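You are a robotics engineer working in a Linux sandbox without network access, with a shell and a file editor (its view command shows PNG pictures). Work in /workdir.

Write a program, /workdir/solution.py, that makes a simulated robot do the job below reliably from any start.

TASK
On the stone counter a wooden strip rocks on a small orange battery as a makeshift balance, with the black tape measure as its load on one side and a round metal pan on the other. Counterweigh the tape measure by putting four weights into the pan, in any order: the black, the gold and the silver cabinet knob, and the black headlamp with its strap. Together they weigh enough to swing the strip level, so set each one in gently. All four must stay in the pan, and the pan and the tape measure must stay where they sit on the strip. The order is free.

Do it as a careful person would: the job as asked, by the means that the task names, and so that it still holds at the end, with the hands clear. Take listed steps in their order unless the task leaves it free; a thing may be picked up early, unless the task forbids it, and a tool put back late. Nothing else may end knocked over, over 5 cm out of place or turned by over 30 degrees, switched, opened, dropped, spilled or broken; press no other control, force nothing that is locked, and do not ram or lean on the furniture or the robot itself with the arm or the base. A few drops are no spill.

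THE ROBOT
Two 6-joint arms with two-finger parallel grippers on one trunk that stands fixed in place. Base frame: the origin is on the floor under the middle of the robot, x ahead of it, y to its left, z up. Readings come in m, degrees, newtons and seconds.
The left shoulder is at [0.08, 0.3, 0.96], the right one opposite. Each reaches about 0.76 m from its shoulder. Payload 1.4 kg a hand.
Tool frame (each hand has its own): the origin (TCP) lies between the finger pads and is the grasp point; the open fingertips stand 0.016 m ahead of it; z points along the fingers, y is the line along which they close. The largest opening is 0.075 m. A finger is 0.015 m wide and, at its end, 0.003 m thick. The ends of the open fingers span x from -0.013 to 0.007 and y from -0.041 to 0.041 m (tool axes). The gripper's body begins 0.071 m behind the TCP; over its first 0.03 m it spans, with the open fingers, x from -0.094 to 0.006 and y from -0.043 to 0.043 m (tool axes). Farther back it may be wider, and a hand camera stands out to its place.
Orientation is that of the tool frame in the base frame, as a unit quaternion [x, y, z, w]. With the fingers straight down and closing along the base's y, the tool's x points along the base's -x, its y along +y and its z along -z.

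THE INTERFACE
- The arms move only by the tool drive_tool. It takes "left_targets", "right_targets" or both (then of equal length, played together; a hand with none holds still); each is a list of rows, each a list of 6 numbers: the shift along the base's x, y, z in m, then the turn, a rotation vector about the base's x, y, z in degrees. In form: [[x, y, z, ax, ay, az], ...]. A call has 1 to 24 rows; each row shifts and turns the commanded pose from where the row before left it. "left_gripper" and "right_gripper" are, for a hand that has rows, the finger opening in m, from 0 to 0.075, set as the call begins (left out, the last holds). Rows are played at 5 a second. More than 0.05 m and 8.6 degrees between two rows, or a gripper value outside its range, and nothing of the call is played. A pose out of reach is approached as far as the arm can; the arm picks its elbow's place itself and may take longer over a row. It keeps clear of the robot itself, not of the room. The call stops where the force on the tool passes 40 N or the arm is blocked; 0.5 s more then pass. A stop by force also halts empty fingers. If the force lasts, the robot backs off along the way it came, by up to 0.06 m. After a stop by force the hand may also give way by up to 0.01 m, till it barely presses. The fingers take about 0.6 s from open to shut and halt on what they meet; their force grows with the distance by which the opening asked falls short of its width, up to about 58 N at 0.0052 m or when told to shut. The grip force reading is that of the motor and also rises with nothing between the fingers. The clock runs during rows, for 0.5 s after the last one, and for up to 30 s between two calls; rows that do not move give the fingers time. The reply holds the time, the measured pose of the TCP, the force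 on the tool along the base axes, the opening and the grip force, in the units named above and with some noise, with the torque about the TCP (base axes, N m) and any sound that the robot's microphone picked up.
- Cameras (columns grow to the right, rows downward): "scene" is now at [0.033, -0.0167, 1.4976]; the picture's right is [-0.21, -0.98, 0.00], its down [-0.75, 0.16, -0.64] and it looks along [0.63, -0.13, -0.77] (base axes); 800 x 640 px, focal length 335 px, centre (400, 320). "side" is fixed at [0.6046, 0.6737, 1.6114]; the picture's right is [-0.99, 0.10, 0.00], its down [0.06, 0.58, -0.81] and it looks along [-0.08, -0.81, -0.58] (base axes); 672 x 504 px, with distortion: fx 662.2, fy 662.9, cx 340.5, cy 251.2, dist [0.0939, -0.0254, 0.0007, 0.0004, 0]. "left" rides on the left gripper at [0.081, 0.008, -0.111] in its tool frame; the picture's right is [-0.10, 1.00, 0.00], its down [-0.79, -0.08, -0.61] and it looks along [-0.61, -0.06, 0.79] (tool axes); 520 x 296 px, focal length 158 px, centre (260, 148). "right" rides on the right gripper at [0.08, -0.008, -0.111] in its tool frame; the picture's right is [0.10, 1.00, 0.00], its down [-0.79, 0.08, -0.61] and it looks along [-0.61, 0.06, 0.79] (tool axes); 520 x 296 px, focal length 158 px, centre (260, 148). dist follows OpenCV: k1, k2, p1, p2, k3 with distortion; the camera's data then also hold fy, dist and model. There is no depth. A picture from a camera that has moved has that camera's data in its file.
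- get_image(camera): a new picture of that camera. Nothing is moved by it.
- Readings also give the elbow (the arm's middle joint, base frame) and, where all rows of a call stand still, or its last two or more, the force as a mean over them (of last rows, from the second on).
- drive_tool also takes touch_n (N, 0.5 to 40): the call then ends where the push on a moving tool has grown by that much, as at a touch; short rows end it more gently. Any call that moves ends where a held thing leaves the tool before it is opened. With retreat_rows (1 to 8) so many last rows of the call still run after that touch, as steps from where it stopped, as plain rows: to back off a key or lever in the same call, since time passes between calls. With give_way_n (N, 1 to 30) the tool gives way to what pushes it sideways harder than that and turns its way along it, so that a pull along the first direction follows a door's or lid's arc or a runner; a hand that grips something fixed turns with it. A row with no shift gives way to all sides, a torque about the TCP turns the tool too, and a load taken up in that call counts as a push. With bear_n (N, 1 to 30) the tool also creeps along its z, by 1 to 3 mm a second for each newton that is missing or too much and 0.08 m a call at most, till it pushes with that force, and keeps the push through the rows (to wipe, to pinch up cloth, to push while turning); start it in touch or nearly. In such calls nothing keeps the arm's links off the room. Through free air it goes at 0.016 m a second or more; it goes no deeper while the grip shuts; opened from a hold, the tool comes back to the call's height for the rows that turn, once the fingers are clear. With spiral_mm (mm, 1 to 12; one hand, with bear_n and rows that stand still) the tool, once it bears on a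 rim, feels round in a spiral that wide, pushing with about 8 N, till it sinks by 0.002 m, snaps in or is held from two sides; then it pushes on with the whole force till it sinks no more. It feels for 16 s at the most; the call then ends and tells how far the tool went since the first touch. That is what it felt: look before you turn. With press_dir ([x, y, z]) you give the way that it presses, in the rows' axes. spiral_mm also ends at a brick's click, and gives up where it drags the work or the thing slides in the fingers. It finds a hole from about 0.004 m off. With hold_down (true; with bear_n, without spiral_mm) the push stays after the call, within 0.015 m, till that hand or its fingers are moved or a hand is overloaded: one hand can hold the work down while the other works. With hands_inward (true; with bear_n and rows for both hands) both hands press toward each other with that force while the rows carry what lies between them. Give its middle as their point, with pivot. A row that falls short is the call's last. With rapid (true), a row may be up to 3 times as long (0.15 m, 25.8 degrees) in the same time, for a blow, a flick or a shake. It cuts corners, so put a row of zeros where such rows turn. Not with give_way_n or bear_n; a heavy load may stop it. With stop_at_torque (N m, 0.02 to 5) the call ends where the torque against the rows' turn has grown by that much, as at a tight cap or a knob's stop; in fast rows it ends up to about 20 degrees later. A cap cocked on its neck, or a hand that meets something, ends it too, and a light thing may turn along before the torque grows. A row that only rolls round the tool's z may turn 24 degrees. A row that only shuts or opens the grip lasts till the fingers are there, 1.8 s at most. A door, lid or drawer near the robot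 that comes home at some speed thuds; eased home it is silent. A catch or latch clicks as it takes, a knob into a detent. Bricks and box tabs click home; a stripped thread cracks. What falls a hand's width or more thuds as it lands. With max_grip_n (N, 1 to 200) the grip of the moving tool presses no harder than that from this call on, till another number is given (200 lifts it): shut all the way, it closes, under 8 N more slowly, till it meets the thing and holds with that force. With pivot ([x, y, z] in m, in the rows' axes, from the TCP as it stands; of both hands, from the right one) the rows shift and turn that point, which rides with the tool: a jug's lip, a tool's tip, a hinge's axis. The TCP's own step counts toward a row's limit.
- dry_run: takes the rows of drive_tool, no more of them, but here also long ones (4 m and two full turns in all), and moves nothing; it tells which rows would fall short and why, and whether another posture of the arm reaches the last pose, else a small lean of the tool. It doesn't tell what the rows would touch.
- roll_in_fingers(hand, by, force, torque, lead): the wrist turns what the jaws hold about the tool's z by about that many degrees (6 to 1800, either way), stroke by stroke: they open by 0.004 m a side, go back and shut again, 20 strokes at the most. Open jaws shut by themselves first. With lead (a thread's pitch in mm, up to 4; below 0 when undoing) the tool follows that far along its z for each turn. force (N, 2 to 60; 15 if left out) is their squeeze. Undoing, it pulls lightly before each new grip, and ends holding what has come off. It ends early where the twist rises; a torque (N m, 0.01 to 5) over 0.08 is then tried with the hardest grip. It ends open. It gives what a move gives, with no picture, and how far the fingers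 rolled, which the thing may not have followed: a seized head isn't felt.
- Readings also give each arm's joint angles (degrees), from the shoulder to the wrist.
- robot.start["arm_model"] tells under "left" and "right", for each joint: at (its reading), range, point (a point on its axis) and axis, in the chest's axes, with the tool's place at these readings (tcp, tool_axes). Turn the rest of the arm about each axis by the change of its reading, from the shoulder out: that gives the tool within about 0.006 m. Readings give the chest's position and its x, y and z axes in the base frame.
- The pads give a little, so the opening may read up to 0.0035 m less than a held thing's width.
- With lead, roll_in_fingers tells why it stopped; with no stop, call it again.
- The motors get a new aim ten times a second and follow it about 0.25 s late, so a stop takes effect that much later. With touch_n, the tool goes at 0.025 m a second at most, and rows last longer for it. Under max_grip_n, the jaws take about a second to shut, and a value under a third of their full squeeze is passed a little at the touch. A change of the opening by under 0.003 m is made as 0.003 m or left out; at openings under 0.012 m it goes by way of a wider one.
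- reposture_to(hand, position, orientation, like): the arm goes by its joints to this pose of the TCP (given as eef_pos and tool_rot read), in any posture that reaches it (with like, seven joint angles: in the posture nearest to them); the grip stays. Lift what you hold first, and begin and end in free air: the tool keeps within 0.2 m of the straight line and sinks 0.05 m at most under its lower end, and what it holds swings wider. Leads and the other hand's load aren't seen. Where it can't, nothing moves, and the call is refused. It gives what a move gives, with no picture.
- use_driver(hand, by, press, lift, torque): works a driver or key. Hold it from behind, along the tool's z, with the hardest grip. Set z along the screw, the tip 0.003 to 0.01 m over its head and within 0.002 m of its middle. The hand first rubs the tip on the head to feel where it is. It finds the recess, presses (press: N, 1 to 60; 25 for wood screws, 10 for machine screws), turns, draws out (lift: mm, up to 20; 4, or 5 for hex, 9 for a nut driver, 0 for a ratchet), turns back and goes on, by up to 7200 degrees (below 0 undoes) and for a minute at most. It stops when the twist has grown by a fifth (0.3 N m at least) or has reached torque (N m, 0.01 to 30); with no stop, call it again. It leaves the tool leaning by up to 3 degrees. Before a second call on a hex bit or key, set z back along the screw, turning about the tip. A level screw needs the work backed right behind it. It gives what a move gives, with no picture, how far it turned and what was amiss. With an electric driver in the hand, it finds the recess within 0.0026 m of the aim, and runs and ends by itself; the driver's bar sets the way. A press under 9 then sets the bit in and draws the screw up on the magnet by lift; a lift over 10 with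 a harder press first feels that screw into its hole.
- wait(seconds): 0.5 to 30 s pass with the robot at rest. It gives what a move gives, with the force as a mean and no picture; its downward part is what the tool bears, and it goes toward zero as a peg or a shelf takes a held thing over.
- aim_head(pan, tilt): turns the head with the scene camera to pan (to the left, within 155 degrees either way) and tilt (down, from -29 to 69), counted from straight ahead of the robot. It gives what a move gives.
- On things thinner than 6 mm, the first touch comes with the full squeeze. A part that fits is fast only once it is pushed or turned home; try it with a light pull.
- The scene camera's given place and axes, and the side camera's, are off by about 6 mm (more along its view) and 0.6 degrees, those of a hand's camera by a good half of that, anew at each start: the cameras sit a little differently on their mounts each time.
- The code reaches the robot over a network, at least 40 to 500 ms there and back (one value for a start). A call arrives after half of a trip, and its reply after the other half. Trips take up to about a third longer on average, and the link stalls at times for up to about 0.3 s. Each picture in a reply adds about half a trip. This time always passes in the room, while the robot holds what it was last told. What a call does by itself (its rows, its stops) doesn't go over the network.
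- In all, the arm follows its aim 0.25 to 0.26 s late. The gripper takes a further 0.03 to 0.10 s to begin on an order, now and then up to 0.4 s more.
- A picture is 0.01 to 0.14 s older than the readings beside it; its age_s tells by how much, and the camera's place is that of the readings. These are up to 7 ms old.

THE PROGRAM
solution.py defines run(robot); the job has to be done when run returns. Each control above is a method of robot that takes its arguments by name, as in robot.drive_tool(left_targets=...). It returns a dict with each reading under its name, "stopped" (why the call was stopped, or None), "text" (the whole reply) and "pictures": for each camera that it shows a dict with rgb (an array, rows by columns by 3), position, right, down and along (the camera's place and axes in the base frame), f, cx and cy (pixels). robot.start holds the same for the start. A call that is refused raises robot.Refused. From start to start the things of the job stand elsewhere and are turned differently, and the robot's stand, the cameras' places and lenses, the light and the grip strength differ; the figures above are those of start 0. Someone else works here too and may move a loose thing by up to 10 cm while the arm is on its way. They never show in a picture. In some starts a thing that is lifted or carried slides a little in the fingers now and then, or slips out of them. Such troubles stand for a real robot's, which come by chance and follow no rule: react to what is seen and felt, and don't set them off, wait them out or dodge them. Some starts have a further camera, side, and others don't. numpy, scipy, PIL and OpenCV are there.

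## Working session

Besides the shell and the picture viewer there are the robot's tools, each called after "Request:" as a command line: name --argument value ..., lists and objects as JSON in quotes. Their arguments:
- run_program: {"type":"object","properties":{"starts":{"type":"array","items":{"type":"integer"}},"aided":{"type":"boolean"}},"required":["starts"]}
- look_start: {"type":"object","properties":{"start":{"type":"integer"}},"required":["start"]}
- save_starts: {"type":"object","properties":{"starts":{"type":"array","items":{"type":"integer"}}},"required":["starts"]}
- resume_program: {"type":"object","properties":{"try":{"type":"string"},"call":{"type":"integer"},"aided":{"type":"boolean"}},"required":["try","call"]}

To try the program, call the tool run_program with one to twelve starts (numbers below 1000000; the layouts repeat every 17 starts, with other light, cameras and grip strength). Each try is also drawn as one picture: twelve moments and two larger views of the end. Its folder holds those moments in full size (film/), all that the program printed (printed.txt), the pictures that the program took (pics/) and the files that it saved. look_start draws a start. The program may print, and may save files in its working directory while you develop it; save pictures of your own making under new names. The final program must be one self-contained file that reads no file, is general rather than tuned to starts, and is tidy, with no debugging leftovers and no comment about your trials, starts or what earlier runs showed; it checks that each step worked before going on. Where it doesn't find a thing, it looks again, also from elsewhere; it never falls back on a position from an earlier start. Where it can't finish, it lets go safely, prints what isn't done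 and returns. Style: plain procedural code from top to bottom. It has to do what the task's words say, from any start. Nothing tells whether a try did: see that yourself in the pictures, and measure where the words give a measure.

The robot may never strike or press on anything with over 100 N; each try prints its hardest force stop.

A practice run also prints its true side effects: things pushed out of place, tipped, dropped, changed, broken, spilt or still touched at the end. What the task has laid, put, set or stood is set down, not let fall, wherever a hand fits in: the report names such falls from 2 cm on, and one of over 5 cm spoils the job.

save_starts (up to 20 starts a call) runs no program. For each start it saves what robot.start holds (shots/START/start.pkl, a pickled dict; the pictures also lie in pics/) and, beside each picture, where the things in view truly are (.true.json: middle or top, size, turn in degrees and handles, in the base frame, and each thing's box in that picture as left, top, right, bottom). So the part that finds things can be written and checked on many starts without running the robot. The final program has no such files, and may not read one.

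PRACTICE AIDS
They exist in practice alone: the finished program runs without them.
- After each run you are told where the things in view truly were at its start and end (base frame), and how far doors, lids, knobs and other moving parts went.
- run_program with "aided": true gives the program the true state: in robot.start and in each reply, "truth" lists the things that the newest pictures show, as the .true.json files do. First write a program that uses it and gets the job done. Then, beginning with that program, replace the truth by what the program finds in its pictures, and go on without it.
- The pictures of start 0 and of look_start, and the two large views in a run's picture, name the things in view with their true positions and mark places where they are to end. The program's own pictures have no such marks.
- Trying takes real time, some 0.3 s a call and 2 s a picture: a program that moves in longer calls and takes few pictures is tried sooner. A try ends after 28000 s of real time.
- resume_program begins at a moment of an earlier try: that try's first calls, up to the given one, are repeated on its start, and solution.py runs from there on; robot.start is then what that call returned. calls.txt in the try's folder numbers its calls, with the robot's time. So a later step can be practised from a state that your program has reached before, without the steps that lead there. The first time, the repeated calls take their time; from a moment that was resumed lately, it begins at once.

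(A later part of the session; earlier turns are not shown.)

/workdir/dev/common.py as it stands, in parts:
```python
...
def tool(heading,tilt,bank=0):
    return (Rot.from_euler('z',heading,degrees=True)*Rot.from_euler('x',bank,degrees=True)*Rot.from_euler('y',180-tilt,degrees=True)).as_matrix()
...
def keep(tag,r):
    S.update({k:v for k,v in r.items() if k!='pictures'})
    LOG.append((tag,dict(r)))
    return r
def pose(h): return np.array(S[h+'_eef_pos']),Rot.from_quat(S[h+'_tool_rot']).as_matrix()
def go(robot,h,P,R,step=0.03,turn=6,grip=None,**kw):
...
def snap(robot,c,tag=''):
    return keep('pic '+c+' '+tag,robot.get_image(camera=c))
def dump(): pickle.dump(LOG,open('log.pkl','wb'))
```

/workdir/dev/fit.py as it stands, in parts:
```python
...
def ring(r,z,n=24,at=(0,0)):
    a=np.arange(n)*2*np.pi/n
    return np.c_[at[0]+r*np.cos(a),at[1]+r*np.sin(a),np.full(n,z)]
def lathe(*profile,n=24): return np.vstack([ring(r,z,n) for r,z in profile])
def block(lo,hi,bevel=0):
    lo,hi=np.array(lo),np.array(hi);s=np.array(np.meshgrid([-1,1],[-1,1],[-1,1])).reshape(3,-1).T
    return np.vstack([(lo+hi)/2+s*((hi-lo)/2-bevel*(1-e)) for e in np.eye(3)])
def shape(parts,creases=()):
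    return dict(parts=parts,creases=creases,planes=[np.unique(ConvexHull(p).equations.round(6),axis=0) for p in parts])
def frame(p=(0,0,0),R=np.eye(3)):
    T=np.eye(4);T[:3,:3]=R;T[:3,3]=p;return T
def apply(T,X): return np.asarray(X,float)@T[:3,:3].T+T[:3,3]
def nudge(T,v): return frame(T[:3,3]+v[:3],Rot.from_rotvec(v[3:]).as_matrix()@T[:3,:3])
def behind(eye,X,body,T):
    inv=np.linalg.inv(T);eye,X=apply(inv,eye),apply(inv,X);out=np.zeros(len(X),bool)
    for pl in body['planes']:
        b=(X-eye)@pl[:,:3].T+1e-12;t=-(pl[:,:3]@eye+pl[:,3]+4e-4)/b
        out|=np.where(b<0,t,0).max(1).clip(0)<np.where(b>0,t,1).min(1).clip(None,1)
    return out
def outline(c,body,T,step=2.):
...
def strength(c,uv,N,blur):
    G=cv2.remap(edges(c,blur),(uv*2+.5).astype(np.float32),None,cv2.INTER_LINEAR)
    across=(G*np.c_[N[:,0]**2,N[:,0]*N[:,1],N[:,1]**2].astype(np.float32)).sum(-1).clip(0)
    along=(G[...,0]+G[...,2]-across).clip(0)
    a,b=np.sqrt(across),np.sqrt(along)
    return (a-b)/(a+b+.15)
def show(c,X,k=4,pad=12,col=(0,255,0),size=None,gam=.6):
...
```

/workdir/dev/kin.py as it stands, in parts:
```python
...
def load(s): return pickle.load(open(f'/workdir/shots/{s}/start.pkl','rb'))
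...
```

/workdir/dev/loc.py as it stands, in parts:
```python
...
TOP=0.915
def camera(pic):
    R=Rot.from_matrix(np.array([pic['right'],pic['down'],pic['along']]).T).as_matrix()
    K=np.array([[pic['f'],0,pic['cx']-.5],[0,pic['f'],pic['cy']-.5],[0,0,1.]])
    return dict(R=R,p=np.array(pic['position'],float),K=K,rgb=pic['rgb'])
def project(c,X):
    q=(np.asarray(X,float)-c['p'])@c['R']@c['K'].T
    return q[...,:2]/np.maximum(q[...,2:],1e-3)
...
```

View /workdir/v/a.png

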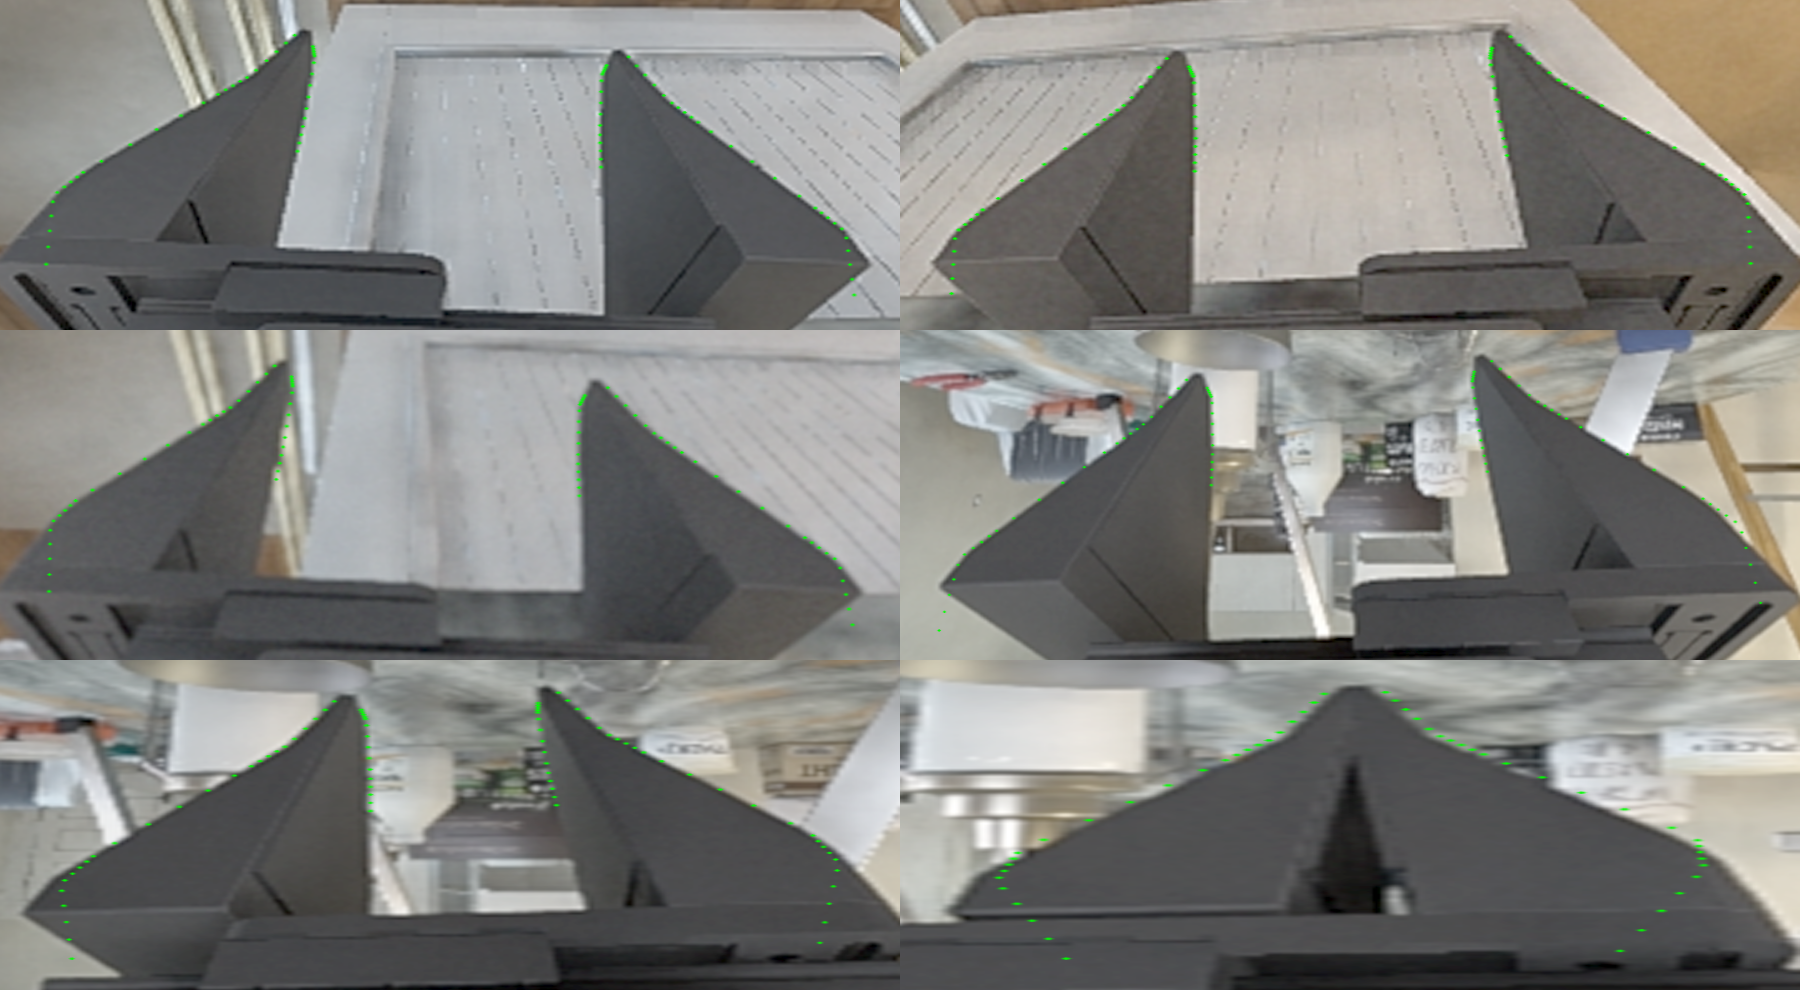

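```bash
cd /workdir/dev; cat >> fit.py <<'EOF'
def settle(views,T,spread,blurs=(2,2,1,1,.5,.5,.5),pull=.004,count=600):
    """views: (camera, X, N); spread: 6 x k matrix or 6 sigmas"""
    spread=np.asarray(spread,float)
    B=np.diag(spread)[:,spread>0] if spread.ndim==1 else spread
    rng=np.random.default_rng(0);k=B.shape[1];mean,cov=np.zeros(k),np.eye(k)
    lin=[]
    for c,X,N in views:
        uv=project(c,X);arm=X-T[:3,3]
        J=np.stack([(project(c,X+.1*(b[:3]+np.cross(b[3:],arm)))-uv)/.1 for b in B.T])
        lin.append((c,uv,J.reshape(k,-1),N))
    total=max(1,sum(len(v[3]) for v in lin))
    for blur in blurs:
        u=np.vstack([mean,rng.multivariate_normal(mean,cov,count)])
        s=sum(strength(c,uv+(u@J).reshape(len(u),-1,2),N,blur).sum(1) for c,uv,J,N in lin if len(N))/total
        best=np.argsort(pull*(u*u).sum(1)-s)[:count//25]
        mean=u[best[:count//60]].mean(0);d=u[best]-mean;cov=1.6*d.T@d/len(d)+1e-5*np.eye(k)
    return nudge(T,B@mean),s[best[0]]
def fit(cams,body,T,spread,rounds=2,**kw):
    spread=np.asarray(spread,float)
    for i in range(rounds):
        T,s=settle([(c,*seen(c,body,T)) for c in cams],T,spread*(1 if i==0 else .3),**(kw if i==0 else dict(blurs=(1,.5,.5,.5,.5),pull=.001)))
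    return T,s
def seen(c,body,T):
    X,N=outline(c,body,T);uv=project(c,X);h,w=c['rgb'].shape[:2]
    ok=(uv>2).all(1)&(uv<[w-3,h-3]).all(1)
    for b,Tb in c.get('screens',()): ok&=~behind(c['p'],X,b,Tb)
    return X[ok],N[ok]
def knob(p=[.0145,.016,.0025,.007,.0115,.006,.009,.023,.026]):
    return shape([lathe((p[0]-.002,0),(p[1],p[2]),(p[1],p[3]),(p[5],p[4])),lathe((p[5],p[4]-.001),(p[5],p[7])),lathe((p[5],p[7]),(p[6],p[8]))])
def pan(p=[.052,.058,.046]):
    return shape([lathe((p[0],0),(p[1],p[2]),n=48)],[ring(p[1],p[2],48)])
def lamp(p=[-.013,.0015,.029,.0005,0,.025,.018,.036,-.022,.022,.034,.003,.039,.013]):
    a=np.arange(24)*np.pi/12;r=p[2]+p[3]*-np.cos(2*a)+p[4]*np.sin(2*a)
    top=np.c_[p[0]+r*np.cos(a),p[1]+r*np.sin(a),0*a+p[5]]
    lens=np.vstack([ring(p[13],x,12)[:,::-1]+[0,(p[8]+p[9])/2,p[10]/2] for x in (p[7]-.002,p[12])])
    return shape([np.vstack([top,top*[1,1,0]]),block([p[6],p[8],0],[p[7],p[9],p[10]],p[11]),lens],[top])
def turn(deg,axis='z'): return Rot.from_euler(axis,deg,degrees=True).as_matrix()
EOF
cat > t8.py <<'EOF'
from fit import *
import kin,json,sys
from scipy.optimize import minimize
C=pickle.load(open('c0.pkl','rb'))
def side(s):
    p=kin.load(s)['pictures']['side'];c=camera(p);K=c['K'].copy();K[1,1]=p['fy']
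    c['rgb']=cv2.undistort(p['rgb'],K,p['dist'],None,c['K']);return c,json.load(open(f'../shots/{s}/pics/000_side.true.json'))['things']
what=sys.argv[1];items=[]
if what=='lamp':
    mk=lamp;p=np.array(lamp.__defaults__[0])
    for i in (1,2,3,9,14,15): items.append([C[i],frame([.588,.037,TOP],turn(22)),[.002,.002,.001,0,0,.01]])
    for s in (0,1,3,5,11,14,15,12,9,2,7,13):
        c,T=side(s);t=[t for t in T if t['name']=='headlamp'][0];items.append([c,frame(t['centre'][:2]+[TOP],turn(t['yaw']-90)),[.008,.008,0,0,0,.01]])
if what=='knob':
    mk=knob;p=np.array(knob.__defaults__[0])
    for i,xy in ((8,(.583,-.084)),(15,(.61,-.317)),(15,(.599,-.151)),(15,(.583,-.084)),(13,(.61,-.317)),(13,(.599,-.151)),(3,(.583,-.084)),(7,(.583,-.084))): items.append([C[i],frame([*xy,TOP]),[.002,.002,.001,0,0,0]])
if what=='pan':
    mk=pan;p=np.array(pan.__defaults__[0])
    for i in (4,5,6,7,9): items.append([C[i],frame([.71,.1016,.957],turn(4.1,'x')),[.002,.002,.002,.005,.005,0]])
    for s in (0,1,4,2,6,7,11,14,15):
        c,T=side(s);t=[t for t in T if t['name']=='drain pan'][0];items.append([c,frame([t['centre'][0],t['centre'][1]+.0016,.957],turn(4.1,'x')),[.008,.008,0,0,0,0]])
T0=[it[1].copy() for it in items]
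for rnd in range(5):
    body=mk(p);sc=[]
    for it in items: it[1],s=fit([it[0]],body,it[1],np.array(it[2])*(1 if rnd==0 else .3));sc.append(s)
    def total(p):
        body=mk(p);t=0
        for c,T,_ in items:
            X,N=seen(c,body,T);t+=strength(c,project(c,X)[None],N,.5).mean()
        return t/len(items)
    for k in range(len(p)):
        ds=np.array([-2,-1,0,1,2])*(.0006 if rnd<2 else .0003);v=[total(p+d*np.eye(len(p))[k]) for d in ds];a=np.polyfit(ds,v,2)
        p[k]+=np.clip(-a[1]/2/a[0],ds[0],ds[-1]) if a[0]<0 else ds[np.argmax(v)]
    print(np.round(p*1e3,1),np.round(total(p),3))
print(np.round(sc,2));print(np.round([(it[1]-t)[:3,3]*1e3 for it,t in zip(items,T0)][:8],1))
ims=[show(c,seen(c,mk(p),T)[0],size=300,pad=6) for c,T,_ in items];ims+=[ims[0]*0]*(-len(ims)%6)
cv2.imwrite(f'../v/{what}.png',np.vstack([np.hstack(ims[i:i+6]) for i in range(0,len(ims),6)]))
EOF
(python3 t8.py knob; python3 t8.py pan) > /tmp/a.txt & python3 t8.py lamp; wait; cat /tmp/a.txt; python3 -c "
import cv2,numpy as np
cv2.imwrite('../v/a.png',np.vstack([cv2.imread('../v/lamp.png'),cv2.imread('../v/knob.png')[:300],cv2.imread('../v/pan.png')[:300]]))"
```

```text
[-13.2   1.1  29.2   1.    1.2  25.2  18.1  36.4 -21.   21.7  34.3   2.9
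  39.3  13. ] 0.387
[-13.2   1.2  29.6   1.1   1.7  25.5  17.8  36.3 -21.1  21.4  34.5   2.9
  39.8  11.8] 0.411
[-13.1   1.3  29.8   0.9   1.7  25.6  17.7  36.1 -21.1  21.2  34.7   2.9
  40.1  11.3] 0.415
[-13.1   1.3  29.9   0.7   1.7  25.6  17.5  36.1 -21.   21.1  34.7   2.9
  40.7  10.7] 0.417
[-13.1   1.3  29.9   0.7   1.8  25.6  17.3  36.  -21.   21.   34.7   2.8
  40.8  10.9] 0.418
[0.39 0.41 0.43 0.37 0.43 0.48 0.36 0.35 0.42 0.4  0.4  0.44 0.44 0.45
 0.48 0.42 0.43 0.45]
[[-0.4  2.4  1.3]
 [-0.2  1.9  0.9]
 [-0.1  2.1  0.7]
 [ 0.1  2.2  0.4]
 [-0.7  0.3  0.9]
 [ 0.3  1.5 -0.1]
 [ 1.7 -4.4  0. ]
 [-4.7  3.2  0. ]]
[14.4 15.7  2.5  7.1 12.7  6.   8.5 21.8 26.1] 0.465
[14.4 15.6  2.6  7.  12.8  5.9  8.5 21.7 26.1] 0.469
[15.  15.6  2.6  7.  12.9  5.9  8.5 21.1 26.1] 0.471
[15.3 15.6  3.2  7.  12.8  5.9  8.6 21.4 26. ] 0.48
[15.3 15.7  2.9  6.9 12.7  5.9  8.6 21.4 26. ] 0.481
[0.53 0.37 0.41 0.64 0.34 0.49 0.53 0.55]
[[-2.6 -1.1 -0.8]
 [ 1.2 -1.7 -1.4]
 [-1.3  0.9 -1.5]
 [-3.2 -0.1 -0.3]
 [ 3.2  1.2 -2.4]
 [-2.6  1.2 -0.8]
 [-2.  -2.8 -1.3]
 [-3.8 -2.  -1.2]]
[51.2 57.8 45.8] 0.366
[50.5 57.6 45.6] 0.369
[50.4 57.5 45.5] 0.381
[50.4 57.2 45.4] 0.392
[50.3 57.  45.2] 0.399
[0.43 0.43 0.41 0.44 0.36 0.36 0.4  0.34 0.36 0.4  0.36 0.42 0.44 0.39]
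[[ 0.2 -1.4 -1.3]
 [-6.   0.  -0.9]
 [-6.1 -2.5 -0.7]
 [ 2.5  1.6  2.1]
 [ 2.9 -2.3 -2.6]
 [-1.2 -7.9  0. ]
 [ 1.3  1.2  0. ]
 [-1.1  7.3  0. ]]
```

View /workdir/v/a.png

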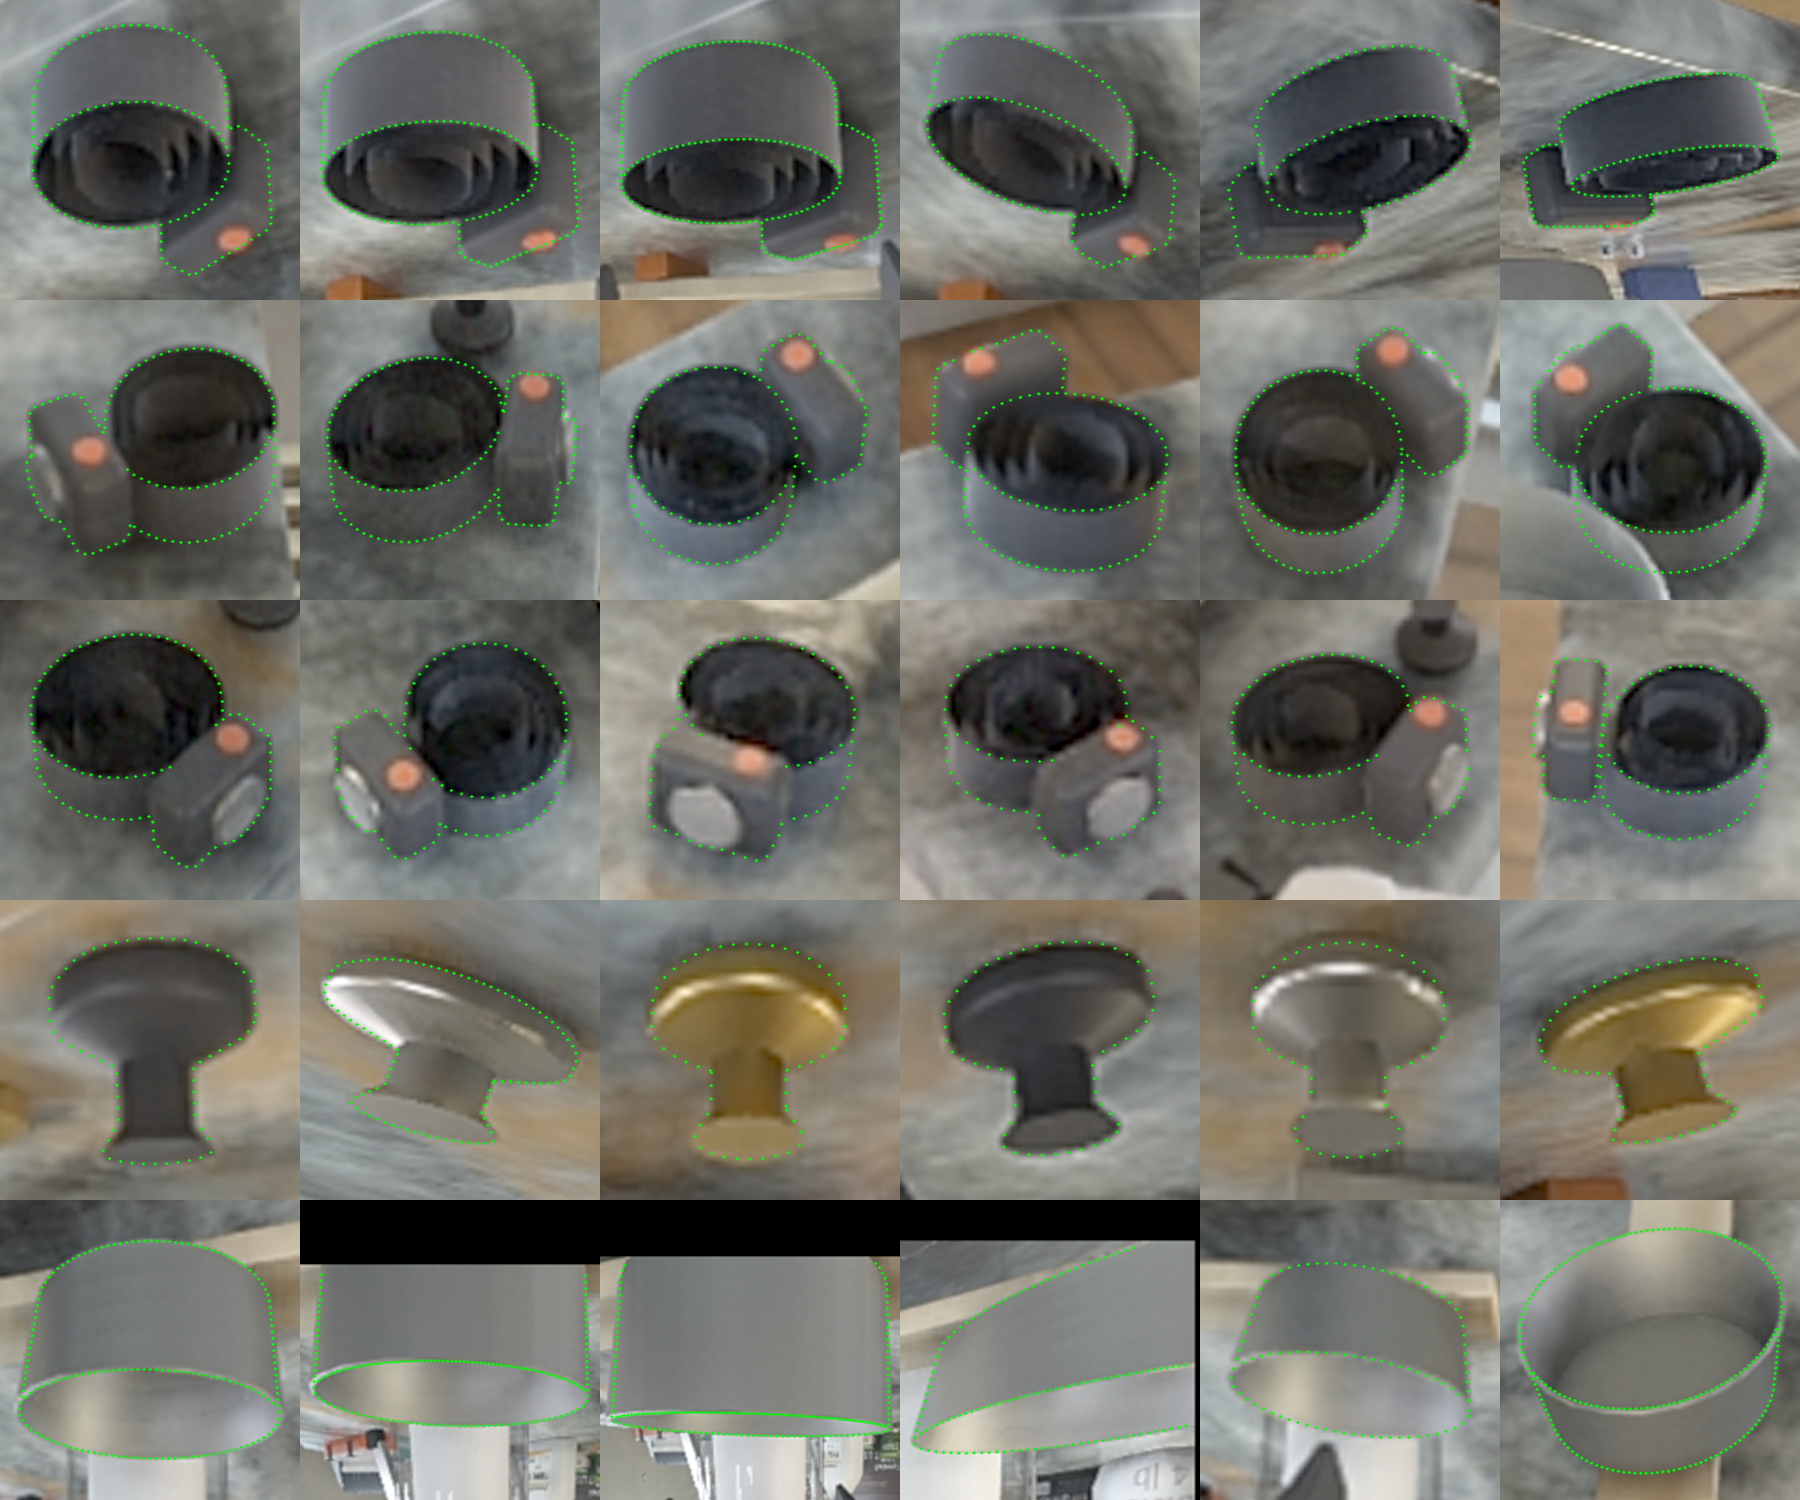

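```bash
cd /workdir/dev; cat > t9.py <<'EOF'
from fit import *
import kin,json
from scipy.ndimage import map_coordinates
def side(s):
    p=kin.load(s)['pictures']['side'];c=camera(p);K=c['K'].copy();K[1,1]=p['fy']
    c['rgb']=cv2.undistort(p['rgb'],K,p['dist'],None,c['K']);return c,json.load(open(f'../shots/{s}/pics/000_side.true.json'))['things']
ims=[];body=pan([.0503,.057,.045])
for s in (0,1,4,11,14,15):
    c,T=side(s);t=[t for t in T if t['name']=='drain pan'][0];T=frame([t['centre'][0],t['centre'][1]+.0016,.957],turn(4.1,'x'))
    T,sc=fit([c],body,T,[.008,.008,0,0,0,0])
    a,r=np.meshgrid(np.radians(np.arange(0,360,.25)),np.arange(.049,.065,.0001))
    uv=project(c,apply(T,np.dstack([r*np.cos(a),r*np.sin(a),0*r+.045]))).astype(np.float32)
    im=cv2.remap(np.ascontiguousarray(c['rgb'][:,:,::-1]),uv,None,cv2.INTER_CUBIC);im[80,::6]=(0,255,0);im[::5,::360]=(0,0,255)
    ims.append(im)
cv2.imwrite('../v/a.png',np.vstack(ims))
EOF
python3 t9.py
```

```text
(no output)
```

View /workdir/v/a.png

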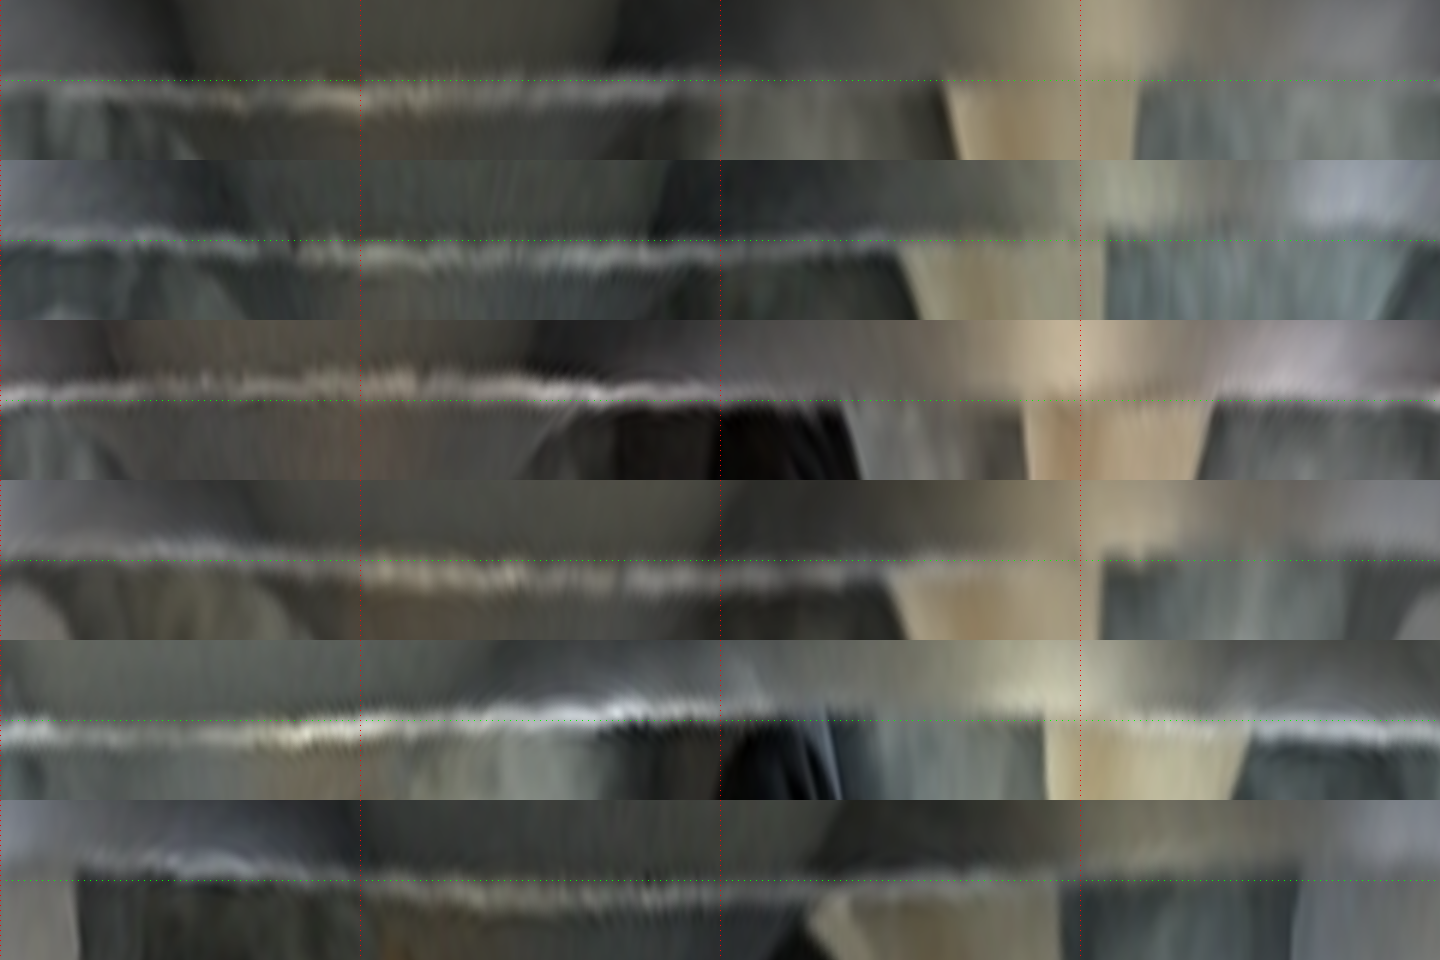

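```bash
cd /workdir; cat dev/common.py > solution.py; cat >> solution.py <<'EOF'
def run(robot):
    keep('start',robot.start)
    try:
        for h,s in (('left',1),('right',-1)):
            p,R=pose(h)
            go(robot,h,[p[0]-.03,p[1],0.97],tool(0,0))
            go(robot,h,[0.29,s*0.48,0.99],tool(s*38,10))
        keep('head',robot.aim_head(pan=-3,tilt=30))
        snap(robot,'scene')
        go(robot,'left',[0.46,0.14,1.07],tool(-22,35));snap(robot,'left')
        go(robot,'left',[0.29,0.48,0.99],tool(38,10))
        go(robot,'right',[0.46,-0.2,1.07],tool(10,35));snap(robot,'right')
    finally: dump()
EOF
```

```text
(no output)
```

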